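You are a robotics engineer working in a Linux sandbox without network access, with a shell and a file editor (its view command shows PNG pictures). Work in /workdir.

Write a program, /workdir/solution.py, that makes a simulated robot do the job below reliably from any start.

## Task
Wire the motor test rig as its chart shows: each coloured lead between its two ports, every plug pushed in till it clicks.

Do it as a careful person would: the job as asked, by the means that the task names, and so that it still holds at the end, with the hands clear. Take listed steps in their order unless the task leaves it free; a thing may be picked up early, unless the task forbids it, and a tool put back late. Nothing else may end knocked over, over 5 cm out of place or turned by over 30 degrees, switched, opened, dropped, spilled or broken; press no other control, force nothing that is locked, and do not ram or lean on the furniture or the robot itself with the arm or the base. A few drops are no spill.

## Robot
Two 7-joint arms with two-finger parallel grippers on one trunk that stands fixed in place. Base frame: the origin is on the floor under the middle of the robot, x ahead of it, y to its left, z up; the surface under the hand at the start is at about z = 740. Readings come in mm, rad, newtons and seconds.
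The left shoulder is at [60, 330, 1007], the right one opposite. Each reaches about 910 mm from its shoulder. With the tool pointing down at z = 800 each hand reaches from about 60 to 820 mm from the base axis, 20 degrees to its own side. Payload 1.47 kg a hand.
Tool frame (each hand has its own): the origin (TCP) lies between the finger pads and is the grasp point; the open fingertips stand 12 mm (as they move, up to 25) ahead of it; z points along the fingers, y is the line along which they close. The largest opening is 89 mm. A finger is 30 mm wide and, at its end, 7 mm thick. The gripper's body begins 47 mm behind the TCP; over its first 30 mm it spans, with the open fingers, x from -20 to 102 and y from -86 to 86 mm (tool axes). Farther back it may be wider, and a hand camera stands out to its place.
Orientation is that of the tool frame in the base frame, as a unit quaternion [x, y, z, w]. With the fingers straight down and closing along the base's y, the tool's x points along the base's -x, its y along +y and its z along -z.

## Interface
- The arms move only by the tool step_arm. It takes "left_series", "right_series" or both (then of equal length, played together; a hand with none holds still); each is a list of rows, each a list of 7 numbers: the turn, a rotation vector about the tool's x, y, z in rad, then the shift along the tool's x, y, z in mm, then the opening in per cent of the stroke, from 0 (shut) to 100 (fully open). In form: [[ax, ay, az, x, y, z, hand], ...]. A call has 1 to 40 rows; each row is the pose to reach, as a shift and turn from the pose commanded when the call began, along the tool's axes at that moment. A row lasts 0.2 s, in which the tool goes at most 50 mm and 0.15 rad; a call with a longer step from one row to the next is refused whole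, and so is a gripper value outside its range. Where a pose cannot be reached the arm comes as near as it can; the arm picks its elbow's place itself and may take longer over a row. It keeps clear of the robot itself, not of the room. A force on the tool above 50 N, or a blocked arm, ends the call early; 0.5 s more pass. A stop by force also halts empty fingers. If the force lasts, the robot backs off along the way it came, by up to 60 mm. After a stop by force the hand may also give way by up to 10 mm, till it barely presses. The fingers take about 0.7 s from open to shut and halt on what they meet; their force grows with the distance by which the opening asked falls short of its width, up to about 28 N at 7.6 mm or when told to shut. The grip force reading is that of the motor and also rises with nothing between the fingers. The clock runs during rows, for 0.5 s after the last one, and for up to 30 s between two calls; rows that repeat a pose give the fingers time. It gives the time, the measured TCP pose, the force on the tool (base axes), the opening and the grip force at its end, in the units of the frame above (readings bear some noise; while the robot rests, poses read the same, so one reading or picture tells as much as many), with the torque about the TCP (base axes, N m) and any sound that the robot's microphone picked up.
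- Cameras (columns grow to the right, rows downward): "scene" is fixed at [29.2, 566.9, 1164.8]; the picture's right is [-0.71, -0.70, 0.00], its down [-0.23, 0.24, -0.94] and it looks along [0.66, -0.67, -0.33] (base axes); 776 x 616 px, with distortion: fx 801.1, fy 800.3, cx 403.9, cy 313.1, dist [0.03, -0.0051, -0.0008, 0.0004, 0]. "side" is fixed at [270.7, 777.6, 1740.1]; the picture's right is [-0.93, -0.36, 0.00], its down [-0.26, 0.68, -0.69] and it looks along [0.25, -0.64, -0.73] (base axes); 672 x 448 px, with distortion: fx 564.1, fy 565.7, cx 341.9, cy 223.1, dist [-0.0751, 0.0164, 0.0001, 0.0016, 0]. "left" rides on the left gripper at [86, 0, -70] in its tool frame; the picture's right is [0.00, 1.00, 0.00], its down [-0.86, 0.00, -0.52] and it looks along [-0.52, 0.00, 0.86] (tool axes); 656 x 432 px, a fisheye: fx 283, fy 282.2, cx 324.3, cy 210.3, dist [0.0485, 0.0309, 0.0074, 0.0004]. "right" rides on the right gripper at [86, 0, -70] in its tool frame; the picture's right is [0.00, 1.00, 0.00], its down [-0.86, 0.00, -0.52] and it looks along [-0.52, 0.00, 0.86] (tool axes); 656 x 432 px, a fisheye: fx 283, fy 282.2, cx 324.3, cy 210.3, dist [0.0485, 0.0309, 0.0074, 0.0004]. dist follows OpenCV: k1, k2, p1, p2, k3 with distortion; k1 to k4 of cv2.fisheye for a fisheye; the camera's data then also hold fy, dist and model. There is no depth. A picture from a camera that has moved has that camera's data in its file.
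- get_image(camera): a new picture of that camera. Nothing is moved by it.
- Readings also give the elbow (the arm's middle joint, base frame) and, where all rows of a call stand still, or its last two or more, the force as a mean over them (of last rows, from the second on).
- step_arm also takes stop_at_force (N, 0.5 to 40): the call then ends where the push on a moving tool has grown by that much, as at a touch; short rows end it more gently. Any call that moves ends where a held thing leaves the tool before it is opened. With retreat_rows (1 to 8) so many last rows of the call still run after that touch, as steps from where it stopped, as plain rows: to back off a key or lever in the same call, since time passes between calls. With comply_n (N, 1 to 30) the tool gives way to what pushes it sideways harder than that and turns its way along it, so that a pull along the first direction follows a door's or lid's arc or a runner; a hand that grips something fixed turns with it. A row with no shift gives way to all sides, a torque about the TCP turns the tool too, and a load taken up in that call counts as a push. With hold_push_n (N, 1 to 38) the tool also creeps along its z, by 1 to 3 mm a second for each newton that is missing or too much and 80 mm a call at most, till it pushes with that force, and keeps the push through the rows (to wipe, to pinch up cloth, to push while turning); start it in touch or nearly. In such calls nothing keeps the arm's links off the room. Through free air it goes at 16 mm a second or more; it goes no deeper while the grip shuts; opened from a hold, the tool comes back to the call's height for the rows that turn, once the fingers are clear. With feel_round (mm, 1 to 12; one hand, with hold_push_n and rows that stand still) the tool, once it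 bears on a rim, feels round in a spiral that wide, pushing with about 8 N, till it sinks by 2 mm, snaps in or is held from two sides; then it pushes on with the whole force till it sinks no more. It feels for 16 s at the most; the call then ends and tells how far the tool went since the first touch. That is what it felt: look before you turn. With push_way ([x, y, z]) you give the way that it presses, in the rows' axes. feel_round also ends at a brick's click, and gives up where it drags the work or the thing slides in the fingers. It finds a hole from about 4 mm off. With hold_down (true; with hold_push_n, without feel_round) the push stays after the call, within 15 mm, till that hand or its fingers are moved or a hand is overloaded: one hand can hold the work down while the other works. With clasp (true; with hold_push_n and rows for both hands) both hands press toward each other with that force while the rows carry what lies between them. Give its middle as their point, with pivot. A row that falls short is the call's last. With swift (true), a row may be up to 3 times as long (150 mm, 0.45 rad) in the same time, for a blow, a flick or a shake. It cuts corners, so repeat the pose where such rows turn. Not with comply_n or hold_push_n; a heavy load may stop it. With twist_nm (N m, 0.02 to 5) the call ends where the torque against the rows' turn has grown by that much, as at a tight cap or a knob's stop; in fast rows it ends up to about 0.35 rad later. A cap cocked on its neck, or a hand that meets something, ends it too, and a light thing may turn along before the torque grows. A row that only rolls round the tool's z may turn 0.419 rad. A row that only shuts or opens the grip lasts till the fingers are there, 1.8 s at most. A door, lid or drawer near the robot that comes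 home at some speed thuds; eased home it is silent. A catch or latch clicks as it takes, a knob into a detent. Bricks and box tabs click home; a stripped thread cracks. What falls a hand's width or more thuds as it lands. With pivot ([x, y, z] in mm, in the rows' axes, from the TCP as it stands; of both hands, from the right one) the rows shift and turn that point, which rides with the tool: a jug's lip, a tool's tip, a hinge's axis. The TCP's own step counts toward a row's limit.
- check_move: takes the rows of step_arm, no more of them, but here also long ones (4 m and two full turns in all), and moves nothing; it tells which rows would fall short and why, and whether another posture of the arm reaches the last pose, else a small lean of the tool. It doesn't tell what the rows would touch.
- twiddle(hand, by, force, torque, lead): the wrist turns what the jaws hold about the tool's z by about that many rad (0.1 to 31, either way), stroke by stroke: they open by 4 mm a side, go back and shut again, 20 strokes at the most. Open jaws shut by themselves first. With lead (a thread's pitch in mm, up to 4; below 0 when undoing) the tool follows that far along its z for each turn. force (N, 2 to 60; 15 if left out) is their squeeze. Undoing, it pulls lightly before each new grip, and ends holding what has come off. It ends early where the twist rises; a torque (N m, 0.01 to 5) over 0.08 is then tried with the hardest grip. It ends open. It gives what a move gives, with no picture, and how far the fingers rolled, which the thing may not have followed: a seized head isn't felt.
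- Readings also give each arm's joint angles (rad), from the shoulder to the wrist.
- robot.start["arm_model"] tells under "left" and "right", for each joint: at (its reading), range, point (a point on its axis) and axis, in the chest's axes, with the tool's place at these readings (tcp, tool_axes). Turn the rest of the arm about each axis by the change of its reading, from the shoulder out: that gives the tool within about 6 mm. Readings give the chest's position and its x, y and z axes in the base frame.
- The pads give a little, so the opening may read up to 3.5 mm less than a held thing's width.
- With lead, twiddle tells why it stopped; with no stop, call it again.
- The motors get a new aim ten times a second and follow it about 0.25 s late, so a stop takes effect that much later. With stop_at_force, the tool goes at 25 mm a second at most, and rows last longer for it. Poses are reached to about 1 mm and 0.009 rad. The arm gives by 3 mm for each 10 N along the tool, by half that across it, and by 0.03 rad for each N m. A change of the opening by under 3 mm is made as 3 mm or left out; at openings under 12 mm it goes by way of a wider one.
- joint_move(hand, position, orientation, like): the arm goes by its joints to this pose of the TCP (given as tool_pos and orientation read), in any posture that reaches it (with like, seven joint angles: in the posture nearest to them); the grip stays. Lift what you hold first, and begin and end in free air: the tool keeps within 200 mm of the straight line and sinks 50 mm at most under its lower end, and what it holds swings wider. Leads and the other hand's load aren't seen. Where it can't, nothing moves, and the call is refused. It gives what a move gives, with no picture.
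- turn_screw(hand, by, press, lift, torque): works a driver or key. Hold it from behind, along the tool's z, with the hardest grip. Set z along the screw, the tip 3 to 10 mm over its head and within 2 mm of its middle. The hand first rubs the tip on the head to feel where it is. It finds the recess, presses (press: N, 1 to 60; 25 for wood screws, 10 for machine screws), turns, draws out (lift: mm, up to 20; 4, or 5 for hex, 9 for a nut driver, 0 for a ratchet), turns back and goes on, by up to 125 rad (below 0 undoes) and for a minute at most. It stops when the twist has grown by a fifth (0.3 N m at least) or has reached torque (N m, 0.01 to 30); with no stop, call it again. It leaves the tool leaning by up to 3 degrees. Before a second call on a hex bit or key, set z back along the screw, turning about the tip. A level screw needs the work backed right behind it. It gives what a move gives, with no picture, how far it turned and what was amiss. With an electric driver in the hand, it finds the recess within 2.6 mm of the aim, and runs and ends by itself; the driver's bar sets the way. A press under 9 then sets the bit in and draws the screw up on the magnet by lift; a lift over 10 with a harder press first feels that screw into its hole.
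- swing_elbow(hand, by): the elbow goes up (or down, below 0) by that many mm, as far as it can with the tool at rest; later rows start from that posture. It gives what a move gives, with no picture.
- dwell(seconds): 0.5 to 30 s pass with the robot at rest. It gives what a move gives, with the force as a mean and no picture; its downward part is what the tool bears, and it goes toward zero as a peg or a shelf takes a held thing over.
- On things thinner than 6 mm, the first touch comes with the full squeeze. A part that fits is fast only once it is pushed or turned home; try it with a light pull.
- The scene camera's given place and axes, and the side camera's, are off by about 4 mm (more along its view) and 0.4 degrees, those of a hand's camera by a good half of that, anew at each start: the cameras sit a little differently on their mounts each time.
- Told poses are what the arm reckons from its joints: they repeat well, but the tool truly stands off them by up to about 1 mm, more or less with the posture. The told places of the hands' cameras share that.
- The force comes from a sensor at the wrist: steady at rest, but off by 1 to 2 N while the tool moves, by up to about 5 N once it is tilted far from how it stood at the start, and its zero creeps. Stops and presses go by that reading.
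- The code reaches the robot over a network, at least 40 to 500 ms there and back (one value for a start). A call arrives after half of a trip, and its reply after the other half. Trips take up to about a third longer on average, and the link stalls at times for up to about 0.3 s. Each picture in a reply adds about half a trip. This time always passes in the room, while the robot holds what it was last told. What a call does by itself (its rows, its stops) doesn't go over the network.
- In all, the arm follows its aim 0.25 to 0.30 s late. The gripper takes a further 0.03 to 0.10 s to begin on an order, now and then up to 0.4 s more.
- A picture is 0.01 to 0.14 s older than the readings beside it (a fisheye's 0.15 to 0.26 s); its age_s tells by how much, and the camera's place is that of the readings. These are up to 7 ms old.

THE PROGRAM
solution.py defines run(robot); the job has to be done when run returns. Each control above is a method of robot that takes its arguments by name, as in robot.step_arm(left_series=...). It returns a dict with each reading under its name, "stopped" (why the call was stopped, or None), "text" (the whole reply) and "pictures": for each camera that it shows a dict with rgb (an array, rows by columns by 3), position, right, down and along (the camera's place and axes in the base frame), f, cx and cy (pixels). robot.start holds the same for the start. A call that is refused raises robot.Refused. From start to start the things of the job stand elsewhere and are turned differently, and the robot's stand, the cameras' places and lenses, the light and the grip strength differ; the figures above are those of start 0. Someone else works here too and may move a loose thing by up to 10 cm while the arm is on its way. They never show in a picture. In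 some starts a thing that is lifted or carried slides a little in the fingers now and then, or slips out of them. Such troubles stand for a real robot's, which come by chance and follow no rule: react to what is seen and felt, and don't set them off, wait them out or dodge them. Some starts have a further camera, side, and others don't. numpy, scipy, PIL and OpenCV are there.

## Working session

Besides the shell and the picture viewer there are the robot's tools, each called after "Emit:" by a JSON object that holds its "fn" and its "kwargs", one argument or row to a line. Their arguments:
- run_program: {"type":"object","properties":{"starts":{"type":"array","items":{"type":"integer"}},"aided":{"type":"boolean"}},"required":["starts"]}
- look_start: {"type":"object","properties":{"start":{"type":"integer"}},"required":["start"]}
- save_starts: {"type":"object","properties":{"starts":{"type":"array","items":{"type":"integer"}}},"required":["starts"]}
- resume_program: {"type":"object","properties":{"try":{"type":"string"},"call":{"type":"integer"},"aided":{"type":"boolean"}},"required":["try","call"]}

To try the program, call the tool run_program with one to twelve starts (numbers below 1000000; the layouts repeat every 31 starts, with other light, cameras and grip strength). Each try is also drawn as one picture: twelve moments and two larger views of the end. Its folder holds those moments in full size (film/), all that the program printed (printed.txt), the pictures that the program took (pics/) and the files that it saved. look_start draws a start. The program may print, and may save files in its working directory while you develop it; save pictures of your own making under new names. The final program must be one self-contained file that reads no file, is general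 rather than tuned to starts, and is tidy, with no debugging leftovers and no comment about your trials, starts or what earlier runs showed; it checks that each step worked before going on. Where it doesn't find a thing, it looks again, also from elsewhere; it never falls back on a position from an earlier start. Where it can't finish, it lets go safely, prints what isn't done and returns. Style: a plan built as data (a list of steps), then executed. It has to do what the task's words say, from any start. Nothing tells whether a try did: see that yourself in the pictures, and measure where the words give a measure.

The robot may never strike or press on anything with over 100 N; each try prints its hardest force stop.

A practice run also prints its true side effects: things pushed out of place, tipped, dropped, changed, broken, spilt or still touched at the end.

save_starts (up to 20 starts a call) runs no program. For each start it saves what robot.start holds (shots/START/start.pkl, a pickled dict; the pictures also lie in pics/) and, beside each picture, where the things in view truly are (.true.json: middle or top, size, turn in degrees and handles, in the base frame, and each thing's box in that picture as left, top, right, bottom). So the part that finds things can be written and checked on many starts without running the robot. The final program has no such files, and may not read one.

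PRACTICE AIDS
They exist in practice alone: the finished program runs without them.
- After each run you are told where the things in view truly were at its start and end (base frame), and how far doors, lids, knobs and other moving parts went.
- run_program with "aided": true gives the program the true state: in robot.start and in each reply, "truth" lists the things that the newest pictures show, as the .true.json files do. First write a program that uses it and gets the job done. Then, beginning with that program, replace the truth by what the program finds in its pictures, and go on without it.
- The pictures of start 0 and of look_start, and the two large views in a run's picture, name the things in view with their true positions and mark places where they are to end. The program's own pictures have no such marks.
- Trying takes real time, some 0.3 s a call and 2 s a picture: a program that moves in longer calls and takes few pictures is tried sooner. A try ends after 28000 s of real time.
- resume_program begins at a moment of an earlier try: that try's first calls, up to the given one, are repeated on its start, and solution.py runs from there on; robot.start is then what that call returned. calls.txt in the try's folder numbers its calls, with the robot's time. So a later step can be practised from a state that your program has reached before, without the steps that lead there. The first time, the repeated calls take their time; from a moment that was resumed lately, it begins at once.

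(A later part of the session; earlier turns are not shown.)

Emit:
{"fn": "run_program", "kwargs": {
  "starts": [500,501,502,503,504,505,506,507,508,509,510,511],
  "aided": false
}}

```text
start 500: the program ran to its end; ended at 785 s after 367 calls; force stops 0; side effects: none; picture: runs/036_start500/film.png
truly, at the start (base frame, mm): yellow lead middle [535.0, 44.0, 743.0]; yellow plug middle [637.0, 89.0, 746.0], turned -81.0 degrees; yellow plug middle [646.0, 33.0, 746.0], turned -81.0 degrees; red lead middle [496.0, 215.0, 743.0]; red plug middle [606.0, 219.0, 746.0], turned -103.0 degrees; red plug middle [594.0, 164.0, 746.0], turned -103.0 degrees; black lead middle [555.0, -146.0, 743.0]; black plug middle [664.0, -133.0, 746.0], turned -98.0 degrees; black plug middle [656.0, -188.0, 746.0], turned -98.0 degrees; blue lead middle [460.0, -245.0, 743.0]; blue plug middle [570.0, -222.0, 746.0], turned -93.0 degrees; blue plug middle [567.0, -278.0, 746.0], turned -93.0 degrees; white lead middle [479.0, -36.0, 743.0]; white plug middle [586.0, -13.0, 746.0], turned -92.0 degrees; white plug middle [584.0, -69.0, 746.0], turned -92.0 degrees; saddle middle [512.0, 415.0, 769.0], turned -90.0 degrees
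truly, at the end (base frame, mm): yellow lead middle [587.0, 172.0, 760.0]; yellow plug middle [693.0, 205.0, 778.0], turned -90.0 degrees; yellow plug middle [693.0, 138.0, 778.0], turned -90.0 degrees; red lead middle [588.0, 40.0, 760.0]; red plug middle [691.0, 95.0, 778.0], turned -90.0 degrees; red plug middle [691.0, -8.0, 778.0], turned -90.0 degrees; black lead middle [593.0, -30.0, 760.0]; black plug middle [691.0, 52.0, 778.0], turned -89.0 degrees; black plug middle [691.0, -111.0, 778.0], turned -90.0 degrees; blue lead middle [587.0, -181.0, 759.0]; blue plug middle [693.0, -155.0, 778.0], turned -90.0 degrees; blue plug middle [693.0, -212.0, 778.0], turned -90.0 degrees; white lead middle [598.0, -153.0, 765.0]; white plug middle [691.0, -52.0, 778.0], turned -90.0 degrees; white plug middle [691.0, -256.0, 778.0], turned -90.0 degrees; saddle middle [512.0, 415.0, 769.0], turned -90.0 degrees
All five leads are plugged in as the chart shows.

start 501: the program ran to its end; ended at 822 s after 387 calls; force stops 0; side effects: none; picture: runs/036_start501/film.png
truly, at the start (base frame, mm): yellow lead middle [535.0, 45.0, 744.0]; yellow plug middle [638.0, 97.0, 746.0], turned -77.0 degrees; yellow plug middle [643.0, 40.0, 746.0], turned -77.0 degrees; red lead middle [486.0, 126.0, 743.0]; red plug middle [567.0, 200.0, 746.0], turned -62.0 degrees; red plug middle [593.0, 151.0, 746.0], turned -62.0 degrees; black lead middle [516.0, -109.0, 743.0]; black plug middle [625.0, -101.0, 746.0], turned -100.0 degrees; black plug middle [615.0, -156.0, 746.0], turned -100.0 degrees; blue lead middle [526.0, -292.0, 743.0]; blue plug middle [606.0, -214.0, 746.0], turned -60.0 degrees; blue plug middle [634.0, -262.0, 746.0],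 turned -60.0 degrees; white lead middle [547.0, -13.0, 744.0]; white plug middle [651.0, 1.0, 746.0], turned -98.0 degrees; white plug middle [652.0, -57.0, 746.0], turned -98.0 degrees
truly, at the end (base frame, mm): yellow lead middle [587.0, 165.0, 760.0]; yellow plug middle [693.0, 205.0, 778.0], turned -90.0 degrees; yellow plug middle [693.0, 138.0, 778.0], turned -90.0 degrees; red lead middle [591.0, 41.0, 761.0]; red plug middle [691.0, 95.0, 778.0], turned -90.0 degrees; red plug middle [691.0, -8.0, 778.0], turned -90.0 degrees; black lead middle [593.0, -29.0, 760.0]; black plug middle [691.0, 52.0, 778.0], turned -90.0 degrees; black plug middle [691.0, -111.0, 778.0], turned -90.0 degrees; blue lead middle [587.0, -180.0, 760.0]; blue plug middle [693.0, -155.0, 778.0], turned -90.0 degrees; blue plug middle [693.0, -212.0, 778.0], turned -90.0 degrees; white lead middle [598.0, -153.0, 765.0]; white plug middle [691.0, -52.0, 778.0], turned -90.0 degrees; white plug middle [691.0, -256.0, 778.0], turned -90.0 degrees; saddle middle [512.0, 415.0, 769.0], turned -90.0 degrees
All five leads are plugged in as the chart shows.

start 502: the program ran to its end; ended at 720 s after 376 calls; force stops 0; side effects: none; picture: runs/036_start502/film.png
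truly, at the start (base frame, mm): yellow lead middle [524.0, 43.0, 743.0]; yellow plug middle [615.0, 108.0, 746.0], turned -68.0 degrees; yellow plug middle [634.0, 56.0, 746.0], turned -69.0 degrees; red lead middle [528.0, 150.0, 743.0]; red plug middle [612.0, 221.0, 746.0], turned -65.0 degrees; red plug middle [636.0, 170.0, 746.0], turned -65.0 degrees; black lead middle [557.0, -106.0, 743.0]; black plug middle [666.0, -94.0, 746.0], turned -99.0 degrees; black plug middle [658.0, -150.0, 746.0], turned -98.0 degrees; blue lead middle [497.0, -237.0, 743.0]; blue plug middle [606.0, -212.0, 746.0], turned -92.0 degrees; blue plug middle [604.0, -268.0, 746.0], turned -92.0 degrees; white lead middle [483.0, -5.0, 744.0]; white plug middle [591.0, -10.0, 746.0], turned -105.0 degrees; white plug middle [577.0, -65.0, 746.0], turned -109.0 degrees
truly, at the end (base frame, mm): yellow lead middle [587.0, 171.0, 760.0]; yellow plug middle [693.0, 205.0, 778.0], turned -90.0 degrees; yellow plug middle [693.0, 138.0, 778.0], turned -90.0 degrees; red lead middle [589.0, 34.0, 760.0]; red plug middle [691.0, 95.0, 778.0], turned -90.0 degrees; red plug middle [691.0, -8.0, 778.0], turned -90.0 degrees; black lead middle [593.0, -30.0, 761.0]; black plug middle [691.0, 52.0, 778.0], turned -89.0 degrees; black plug middle [691.0, -111.0, 778.0], turned -90.0 degrees; blue lead middle [587.0, -180.0, 759.0]; blue plug middle [693.0, -155.0, 778.0], turned -90.0 degrees; blue plug middle [693.0, -212.0, 778.0], turned -90.0 degrees; white lead middle [598.0, -157.0, 764.0]; white plug middle [691.0, -52.0, 778.0], turned -90.0 degrees; white plug middle [691.0, -256.0, 778.0], turned -90.0 degrees; saddle middle [512.0, 415.0, 769.0], turned -90.0 degrees
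All five leads are plugged in as the chart shows.

start 503: the program ran to its end; ended at 592 s after 312 calls; force stops 0; side effects: none; picture: runs/036_start503/film.png
truly, at the start (base frame, mm): yellow lead middle [494.0, 78.0, 743.0]; yellow plug middle [592.0, 132.0, 746.0], turned -76.0 degrees; yellow plug middle [605.0, 77.0, 746.0], turned -76.0 degrees; red lead middle [497.0, 240.0, 743.0]; red plug middle [607.0, 235.0, 746.0], turned -108.0 degrees; red plug middle [590.0, 181.0, 746.0], turned -108.0 degrees; black lead middle [460.0, -183.0, 744.0]; black plug middle [551.0, -119.0, 746.0], turned -69.0 degrees; black plug middle [563.0, -162.0, 746.0], turned -64.0 degrees; blue lead middle [484.0, -240.0, 744.0]; blue plug middle [592.0, -216.0, 746.0], turned -93.0 degrees; blue plug middle [591.0, -272.0, 746.0], turned -93.0 degrees; white lead middle [511.0, -66.0, 743.0]; white plug middle [613.0, -27.0, 746.0], turned -84.0 degrees; white plug middle [620.0, -82.0, 746.0], turned -84.0 degrees; saddle middle [512.0, 415.0, 769.0], turned -90.0 degrees
truly, at the end (base frame, mm): yellow lead middle [587.0, 175.0, 761.0]; yellow plug middle [693.0, 205.0, 778.0], turned -90.0 degrees; yellow plug middle [693.0, 138.0, 778.0], turned -90.0 degrees; red lead middle [588.0, 44.0, 760.0]; red plug middle [691.0, 95.0, 778.0], turned -90.0 degrees; red plug middle [691.0, -8.0, 778.0], turned -90.0 degrees; black lead middle [596.0, -46.0, 760.0]; black plug middle [691.0, 52.0, 778.0], turned -89.0 degrees; black plug middle [690.0, -111.0, 778.0], turned -90.0 degrees; blue lead middle [595.0, -154.0, 760.0]; blue plug middle [693.0, -155.0, 778.0], turned -90.0 degrees; blue plug middle [693.0, -212.0, 778.0], turned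 -90.0 degrees; white lead middle [599.0, -147.0, 765.0]; white plug middle [691.0, -52.0, 779.0], turned -90.0 degrees; white plug middle [691.0, -256.0, 778.0], turned -90.0 degrees; saddle middle [512.0, 415.0, 769.0], turned -90.0 degrees
All five leads are plugged in as the chart shows.

start 504: the program ran to its end; ended at 562 s after 326 calls; force stops 0; side effects: none; picture: runs/036_start504/film.png
truly, at the start (base frame, mm): yellow lead middle [523.0, 23.0, 743.0]; yellow plug middle [606.0, 99.0, 746.0], turned -62.0 degrees; yellow plug middle [630.0, 48.0, 746.0], turned -63.0 degrees; red lead middle [515.0, 197.0, 743.0]; red plug middle [623.0, 216.0, 746.0], turned -95.0 degrees; red plug middle [618.0, 160.0, 746.0], turned -95.0 degrees; black lead middle [483.0, -161.0, 743.0]; black plug middle [575.0, -101.0, 746.0], turned -71.0 degrees; black plug middle [593.0, -154.0, 746.0], turned -71.0 degrees; blue lead middle [429.0, -244.0, 743.0]; blue plug middle [533.0, -203.0, 746.0], turned -83.0 degrees; blue plug middle [539.0, -258.0, 746.0], turned -83.0 degrees; white lead middle [474.0, -64.0, 743.0]; white plug middle [570.0, -32.0, 746.0], turned -85.0 degrees; white plug middle [586.0, -60.0, 746.0], turned -79.0 degrees
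truly, at the end (base frame, mm): yellow lead middle [587.0, 171.0, 760.0]; yellow plug middle [693.0, 205.0, 778.0], turned -90.0 degrees; yellow plug middle [693.0, 138.0, 778.0], turned -90.0 degrees; red lead middle [588.0, 41.0, 760.0]; red plug middle [691.0, 95.0, 778.0], turned -90.0 degrees; red plug middle [691.0, -8.0, 778.0], turned -90.0 degrees; black lead middle [593.0, -30.0, 761.0]; black plug middle [691.0, 52.0, 778.0], turned -89.0 degrees; black plug middle [691.0, -111.0, 778.0], turned -90.0 degrees; blue lead middle [587.0, -180.0, 760.0]; blue plug middle [693.0, -155.0, 778.0], turned -90.0 degrees; blue plug middle [693.0, -212.0, 778.0], turned -90.0 degrees; white lead middle [598.0, -155.0, 764.0]; white plug middle [691.0, -52.0, 778.0], turned -90.0 degrees; white plug middle [691.0, -256.0, 778.0], turned -90.0 degrees; saddle middle [512.0, 415.0, 769.0], turned -90.0 degrees
All five leads are plugged in as the chart shows.

start 505: the program ran to its end; ended at 738 s after 375 calls; force stops 0; side effects: none; picture: runs/036_start505/film.png
truly, at the start (base frame, mm): yellow lead middle [540.0, 10.0, 743.0]; yellow plug middle [642.0, 54.0, 746.0], turned -81.0 degrees; yellow plug middle [651.0, -1.0, 746.0], turned -81.0 degrees; red lead middle [536.0, 126.0, 743.0]; red plug middle [621.0, 194.0, 746.0], turned -66.0 degrees; red plug middle [644.0, 143.0, 746.0], turned -66.0 degrees; black lead middle [510.0, -157.0, 744.0]; black plug middle [624.0, -155.0, 746.0], turned -95.0 degrees; black plug middle [606.0, -196.0, 746.0], turned -98.0 degrees; blue lead middle [563.0, -366.0, 743.0]; blue plug middle [665.0, -321.0, 746.0], turned -81.0 degrees; blue plug middle [674.0, -377.0, 746.0], turned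 -81.0 degrees; white lead middle [526.0, -103.0, 743.0]; white plug middle [618.0, -43.0, 746.0], turned -66.0 degrees; white plug middle [635.0, -93.0, 746.0], turned -71.0 degrees; saddle middle [512.0, 365.0, 769.0], turned -90.0 degrees
truly, at the end (base frame, mm): yellow lead middle [587.0, 120.0, 760.0]; yellow plug middle [693.0, 155.0, 778.0], turned -90.0 degrees; yellow plug middle [693.0, 88.0, 778.0], turned -90.0 degrees; red lead middle [588.0, -11.0, 760.0]; red plug middle [691.0, 45.0, 778.0], turned -90.0 degrees; red plug middle [691.0, -58.0, 778.0], turned -90.0 degrees; black lead middle [593.0, -80.0, 760.0]; black plug middle [691.0, 2.0, 778.0], turned -90.0 degrees; black plug middle [691.0, -161.0, 778.0], turned -90.0 degrees; blue lead middle [587.0, -231.0, 760.0]; blue plug middle [693.0, -205.0, 778.0], turned -90.0 degrees; blue plug middle [693.0, -262.0, 778.0], turned -90.0 degrees; white lead middle [613.0, -197.0, 773.0]; white plug middle [691.0, -102.0, 778.0], turned 90.0 degrees; white plug middle [691.0, -306.0, 777.0], turned 90.0 degrees; saddle middle [512.0, 365.0, 769.0], turned -90.0 degrees
All five leads are plugged in as the chart shows.

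start 506: the program ran to its end; ended at 614 s after 355 calls; force stops 0; side effects: none; picture: runs/036_start506/film.png
truly, at the start (base frame, mm): yellow lead middle [527.0, 38.0, 744.0]; yellow plug middle [630.0, 88.0, 746.0], turned -76.0 degrees; yellow plug middle [637.0, 31.0, 746.0], turned -77.0 degrees; red lead middle [511.0, 132.0, 743.0]; red plug middle [594.0, 204.0, 746.0], turned -63.0 degrees; red plug middle [619.0, 154.0, 746.0], turned -63.0 degrees; black lead middle [492.0, -132.0, 743.0]; black plug middle [598.0, -105.0, 746.0], turned -91.0 degrees; black plug middle [597.0, -161.0, 746.0], turned -91.0 degrees; blue lead middle [503.0, -257.0, 743.0]; blue plug middle [604.0, -209.0, 746.0], turned -79.0 degrees; blue plug middle [614.0, -264.0, 746.0], turned -79.0 degrees; white lead middle [548.0, -23.0, 744.0]; white plug middle [650.0, -6.0, 746.0], turned -96.0 degrees; white plug middle [656.0, -62.0, 746.0], turned -97.0 degrees; saddle middle [512.0, 415.0, 769.0], turned -90.0 degrees
truly, at the end (base frame, mm): yellow lead middle [590.0, 156.0, 760.0]; yellow plug middle [693.0, 205.0, 778.0], turned -90.0 degrees; yellow plug middle [693.0, 138.0, 778.0], turned -90.0 degrees; red lead middle [589.0, 33.0, 760.0]; red plug middle [691.0, 95.0, 778.0], turned -90.0 degrees; red plug middle [691.0, -8.0, 778.0], turned -90.0 degrees; black lead middle [593.0, -29.0, 759.0]; black plug middle [691.0, 52.0, 778.0], turned -90.0 degrees; black plug middle [691.0, -111.0, 778.0], turned -90.0 degrees; blue lead middle [587.0, -181.0, 760.0]; blue plug middle [693.0, -155.0, 778.0], turned -90.0 degrees; blue plug middle [693.0, -212.0, 778.0], turned -90.0 degrees; white lead middle [598.0, -154.0,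 765.0]; white plug middle [691.0, -52.0, 778.0], turned -90.0 degrees; white plug middle [691.0, -256.0, 778.0], turned -90.0 degrees; saddle middle [512.0, 415.0, 769.0], turned -90.0 degrees
All five leads are plugged in as the chart shows.

start 507: the program ran to its end; ended at 662 s after 369 calls; force stops 0; side effects: none; picture: runs/036_start507/film.png
truly, at the start (base frame, mm): yellow lead middle [498.0, 12.0, 744.0]; yellow plug middle [610.0, 12.0, 746.0], turned -100.0 degrees; yellow plug middle [596.0, -44.0, 746.0], turned -107.0 degrees; red lead middle [549.0, 68.0, 743.0]; red plug middle [635.0, 139.0, 746.0], turned -64.0 degrees; red plug middle [655.0, 86.0, 746.0], turned -65.0 degrees; black lead middle [476.0, -214.0, 743.0]; black plug middle [585.0, -231.0, 746.0], turned -113.0 degrees; black plug middle [562.0, -282.0, 746.0], turned -113.0 degrees; blue lead middle [488.0, -377.0, 743.0]; blue plug middle [595.0, -347.0, 746.0], turned -89.0 degrees; blue plug middle [596.0, -403.0, 746.0], turned -89.0 degrees; white lead middle [533.0, -76.0, 743.0]; white plug middle [641.0, -94.0, 746.0], turned -114.0 degrees; white plug middle [619.0, -145.0, 746.0], turned -114.0 degrees; saddle middle [512.0, 315.0, 769.0], turned -90.0 degrees
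truly, at the end (base frame, mm): yellow lead middle [587.0, 71.0, 760.0]; yellow plug middle [693.0, 105.0, 778.0], turned -90.0 degrees; yellow plug middle [693.0, 38.0, 778.0], turned -90.0 degrees; red lead middle [587.0, -58.0, 761.0]; red plug middle [690.0, -5.0, 779.0], turned -90.0 degrees; red plug middle [691.0, -108.0, 778.0], turned -90.0 degrees; black lead middle [593.0, -129.0, 760.0]; black plug middle [691.0, -48.0, 778.0], turned -90.0 degrees; black plug middle [691.0, -211.0, 778.0], turned -90.0 degrees; blue lead middle [587.0, -280.0, 760.0]; blue plug middle [693.0, -255.0, 778.0], turned -90.0 degrees; blue plug middle [693.0, -312.0, 778.0], turned -90.0 degrees; white lead middle [598.0, -253.0, 765.0]; white plug middle [691.0, -152.0, 778.0], turned -90.0 degrees; white plug middle [691.0, -356.0, 778.0], turned -91.0 degrees; tailstock middle [499.0, 400.0, 772.0], turned -90.0 degrees
Trying again: the yellow plug left the fingers
All five leads are plugged in as the chart shows.

start 508: the program ran to its end; ended at 648 s after 379 calls; force stops 0; side effects: none; picture: runs/036_start508/film.png
truly, at the start (base frame, mm): yellow lead middle [497.0, 72.0, 743.0]; yellow plug middle [606.0, 98.0, 746.0], turned -91.0 degrees; yellow plug middle [605.0, 42.0, 746.0], turned -91.0 degrees; red lead middle [564.0, 307.0, 743.0]; red plug middle [668.0, 271.0, 746.0], turned -124.0 degrees; red plug middle [637.0, 224.0, 746.0], turned -124.0 degrees; black lead middle [525.0, -91.0, 744.0]; black plug middle [616.0, -144.0, 746.0], turned -135.0 degrees; black plug middle [581.0, -190.0, 746.0], turned -138.0 degrees; blue lead middle [564.0, -319.0, 743.0]; blue plug middle [663.0, -269.0, 746.0], turned -78.0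 degrees; blue plug middle [675.0, -323.0, 746.0], turned -78.0 degrees; white lead middle [531.0, -53.0, 744.0]; white plug middle [639.0, -35.0, 746.0], turned -94.0 degrees; white plug middle [633.0, -90.0, 746.0], turned -100.0 degrees
truly, at the end (base frame, mm): yellow lead middle [587.0, 167.0, 760.0]; yellow plug middle [693.0, 205.0, 778.0], turned -90.0 degrees; yellow plug middle [693.0, 138.0, 778.0], turned -90.0 degrees; red lead middle [588.0, 43.0, 761.0]; red plug middle [691.0, 95.0, 778.0], turned -90.0 degrees; red plug middle [691.0, -8.0, 778.0], turned -90.0 degrees; black lead middle [593.0, -35.0, 760.0]; black plug middle [691.0, 52.0, 778.0], turned -89.0 degrees; black plug middle [690.0, -111.0, 777.0], turned -90.0 degrees; blue lead middle [587.0, -181.0, 759.0]; blue plug middle [693.0, -155.0, 778.0], turned -90.0 degrees; blue plug middle [693.0, -212.0, 778.0], turned -90.0 degrees; white lead middle [600.0, -160.0, 765.0]; white plug middle [690.0, -52.0, 777.0], turned -91.0 degrees; white plug middle [691.0, -256.0, 778.0], turned -90.0 degrees; saddle middle [512.0, 415.0, 769.0], turned -90.0 degrees
wire: the white lead is not in yet
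All five leads are plugged in as the chart shows.

start 509: the program ran to its end; ended at 686 s after 340 calls; force stops 0; side effects: none; picture: runs/036_start509/film.png
truly, at the start (base frame, mm): yellow lead middle [550.0, 110.0, 744.0]; yellow plug middle [669.0, 92.0, 746.0], turned -104.0 degrees; yellow plug middle [629.0, 47.0, 746.0], turned -108.0 degrees; red lead middle [551.0, 177.0, 743.0]; red plug middle [633.0, 252.0, 746.0], turned -60.0 degrees; red plug middle [657.0, 201.0, 746.0], turned -63.0 degrees; black lead middle [489.0, -134.0, 743.0]; black plug middle [598.0, -125.0, 746.0], turned -100.0 degrees; black plug middle [588.0, -180.0, 746.0], turned -100.0 degrees; blue lead middle [461.0, -292.0, 743.0]; blue plug middle [556.0, -234.0, 746.0], turned -73.0 degrees; blue plug middle [572.0, -288.0, 746.0], turned -73.0 degrees; white lead middle [519.0, -48.0, 743.0]; white plug middle [628.0, -34.0, 746.0], turned -97.0 degrees; white plug middle [621.0, -89.0, 746.0], turned -97.0 degrees; saddle middle [512.0, 415.0, 769.0], turned -90.0 degrees
truly, at the end (base frame, mm): yellow lead middle [587.0, 172.0, 760.0]; yellow plug middle [693.0, 205.0, 778.0], turned -90.0 degrees; yellow plug middle [693.0, 138.0, 778.0], turned -90.0 degrees; red lead middle [588.0, 42.0, 760.0]; red plug middle [691.0, 95.0, 778.0], turned -90.0 degrees; red plug middle [691.0, -8.0, 778.0], turned -90.0 degrees; black lead middle [593.0, -30.0, 761.0]; black plug middle [691.0, 52.0, 778.0], turned -90.0 degrees; black plug middle [691.0, -110.0, 778.0], turned -91.0 degrees; blue lead middle [587.0, -181.0, 760.0]; blue plug middle [693.0, -155.0, 778.0], turned -90.0 degrees; blue plug middle [693.0, -212.0, 778.0],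 turned -90.0 degrees; white lead middle [600.0, -159.0, 766.0]; white plug middle [691.0, -52.0, 778.0], turned -90.0 degrees; white plug middle [691.0, -256.0, 779.0], turned -91.0 degrees; saddle middle [512.0, 415.0, 769.0], turned -90.0 degrees
All five leads are plugged in as the chart shows.

start 510: the program ran to its end; ended at 654 s after 364 calls; force stops 0; side effects: none; picture: runs/036_start510/film.png
truly, at the start (base frame, mm): yellow lead middle [528.0, 126.0, 744.0]; yellow plug middle [638.0, 116.0, 746.0], turned -109.0 degrees; yellow plug middle [621.0, 62.0, 746.0], turned -111.0 degrees; red lead middle [500.0, 192.0, 744.0]; red plug middle [613.0, 216.0, 746.0], turned -89.0 degrees; red plug middle [598.0, 163.0, 746.0], turned -88.0 degrees; black lead middle [515.0, -176.0, 745.0]; black plug middle [604.0, -114.0, 746.0], turned -68.0 degrees; black plug middle [625.0, -164.0, 747.0], turned -69.0 degrees; blue lead middle [520.0, -197.0, 744.0]; blue plug middle [624.0, -238.0, 746.0], turned -125.0 degrees; blue plug middle [592.0, -283.0, 746.0], turned -126.0 degrees; white lead middle [501.0, 3.0, 743.0]; white plug middle [610.0, 16.0, 746.0], turned -98.0 degrees; white plug middle [602.0, -40.0, 746.0], turned -98.0 degrees; saddle middle [512.0, 415.0, 769.0], turned -90.0 degrees
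truly, at the end (base frame, mm): yellow lead middle [587.0, 169.0, 760.0]; yellow plug middle [693.0, 205.0, 778.0], turned -90.0 degrees; yellow plug middle [693.0, 138.0, 778.0], turned -90.0 degrees; red lead middle [588.0, 38.0, 760.0]; red plug middle [691.0, 95.0, 778.0], turned -90.0 degrees; red plug middle [691.0, -8.0, 778.0], turned -90.0 degrees; black lead middle [593.0, -39.0, 760.0]; black plug middle [691.0, 52.0, 778.0], turned -89.0 degrees; black plug middle [691.0, -111.0, 778.0], turned -90.0 degrees; blue lead middle [599.0, -146.0, 762.0]; blue plug middle [693.0, -155.0, 778.0], turned -90.0 degrees; blue plug middle [693.0, -212.0, 778.0], turned -90.0 degrees; white lead middle [598.0, -151.0, 764.0]; white plug middle [691.0, -52.0, 778.0], turned -90.0 degrees; white plug middle [691.0, -256.0, 778.0], turned -90.0 degrees; saddle middle [512.0, 415.0, 769.0], turned -90.0 degrees
All five leads are plugged in as the chart shows.

start 511: the program ran to its end; ended at 631 s after 339 calls; force stops 0; side effects: none; picture: runs/036_start511/film.png
truly, at the start (base frame, mm): yellow lead middle [488.0, 111.0, 743.0]; yellow plug middle [598.0, 131.0, 746.0], turned -94.0 degrees; yellow plug middle [594.0, 75.0, 746.0], turned -94.0 degrees; red lead middle [501.0, 219.0, 743.0]; red plug middle [610.0, 225.0, 746.0], turned -102.0 degrees; red plug middle [599.0, 170.0, 746.0], turned -102.0 degrees; black lead middle [435.0, -139.0, 743.0]; black plug middle [533.0, -91.0, 746.0], turned -79.0 degrees; black plug middle [544.0, -146.0, 746.0], turned -79.0 degrees; blue lead middle [504.0, -276.0, 743.0]; blue plug middle [599.0, -218.0, 746.0], turned -73.0 degrees; blue plug middle [616.0, -271.0, 746.0],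 turned -73.0 degrees; white lead middle [475.0, -56.0, 743.0]; white plug middle [559.0, 15.0, 746.0], turned -65.0 degrees; white plug middle [583.0, -36.0, 746.0], turned -65.0 degrees; saddle middle [512.0, 415.0, 769.0], turned -90.0 degrees
truly, at the end (base frame, mm): yellow lead middle [587.0, 174.0, 760.0]; yellow plug middle [693.0, 205.0, 778.0], turned -90.0 degrees; yellow plug middle [693.0, 138.0, 778.0], turned -90.0 degrees; red lead middle [588.0, 44.0, 760.0]; red plug middle [691.0, 95.0, 778.0], turned -90.0 degrees; red plug middle [691.0, -8.0, 778.0], turned -90.0 degrees; black lead middle [593.0, -30.0, 760.0]; black plug middle [691.0, 52.0, 778.0], turned -90.0 degrees; black plug middle [691.0, -111.0, 778.0], turned -90.0 degrees; blue lead middle [587.0, -180.0, 759.0]; blue plug middle [693.0, -155.0, 778.0], turned -90.0 degrees; blue plug middle [693.0, -212.0, 778.0], turned -90.0 degrees; white lead middle [598.0, -151.0, 765.0]; white plug middle [691.0, -52.0, 778.0], turned -90.0 degrees; white plug middle [691.0, -256.0, 778.0], turned -90.0 degrees; saddle middle [512.0, 415.0, 769.0], turned -90.0 degrees
All five leads are plugged in as the chart shows.
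```

View /workdir/runs/036_start505/film.png

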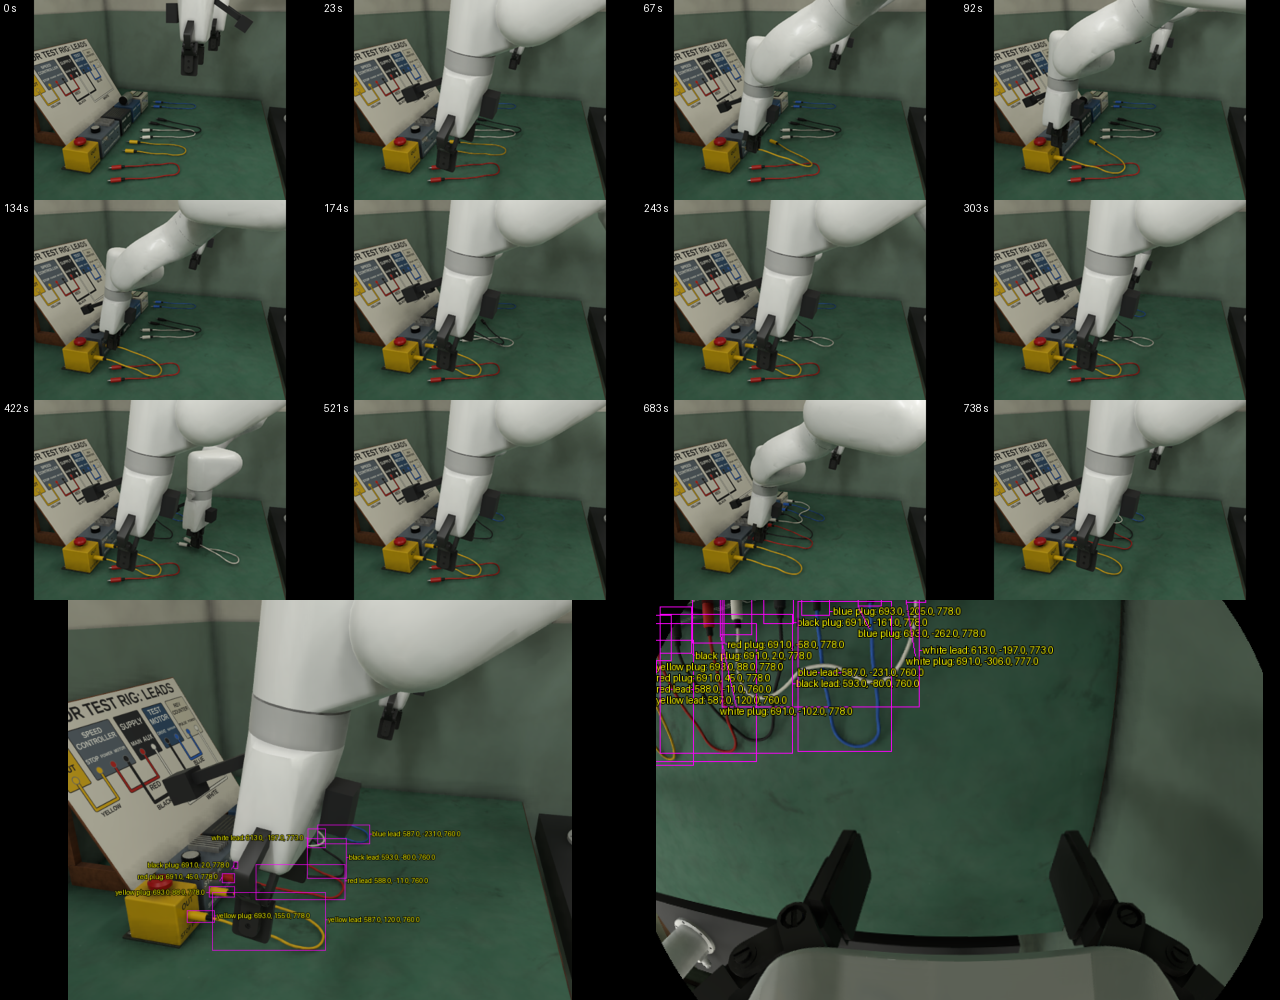

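```bash
cd /workdir; cp solution.py dev/keep_final_036.py; md5sum solution.py; ls runs/036_start505 runs/036_start505/film; ls runs/036_start505/pics | head -30 | tr '\n' ' '
```

```text
04681dbc297b8ce95702313cb2830905  solution.py
runs/036_start505:
calls.txt
film
film.png
pics
printed.txt
solution.py

runs/036_start505/film:
00_0s.png
01_23s.png
02_67s.png
03_92s.png
04_134s.png
05_174s.png
06_243s.png
07_303s.png
08_422s.png
09_521s.png
10_683s.png
11_738s.png
000_left.json 000_left.png 000_right.json 000_right.png 000_scene.json 000_scene.png 000_side.json 000_side.png 004_left.json 004_left.png 006_left.json 006_left.png 009_left.json 009_left.png 011_left.json 011_left.png 014_left.json 014_left.png 018_right.json 018_right.png 021_right.json 021_right.png 023_right.json 023_right.png 025_right.json 025_right.png 028_right.json 028_right.png 032_left.json 032_left.png 
```

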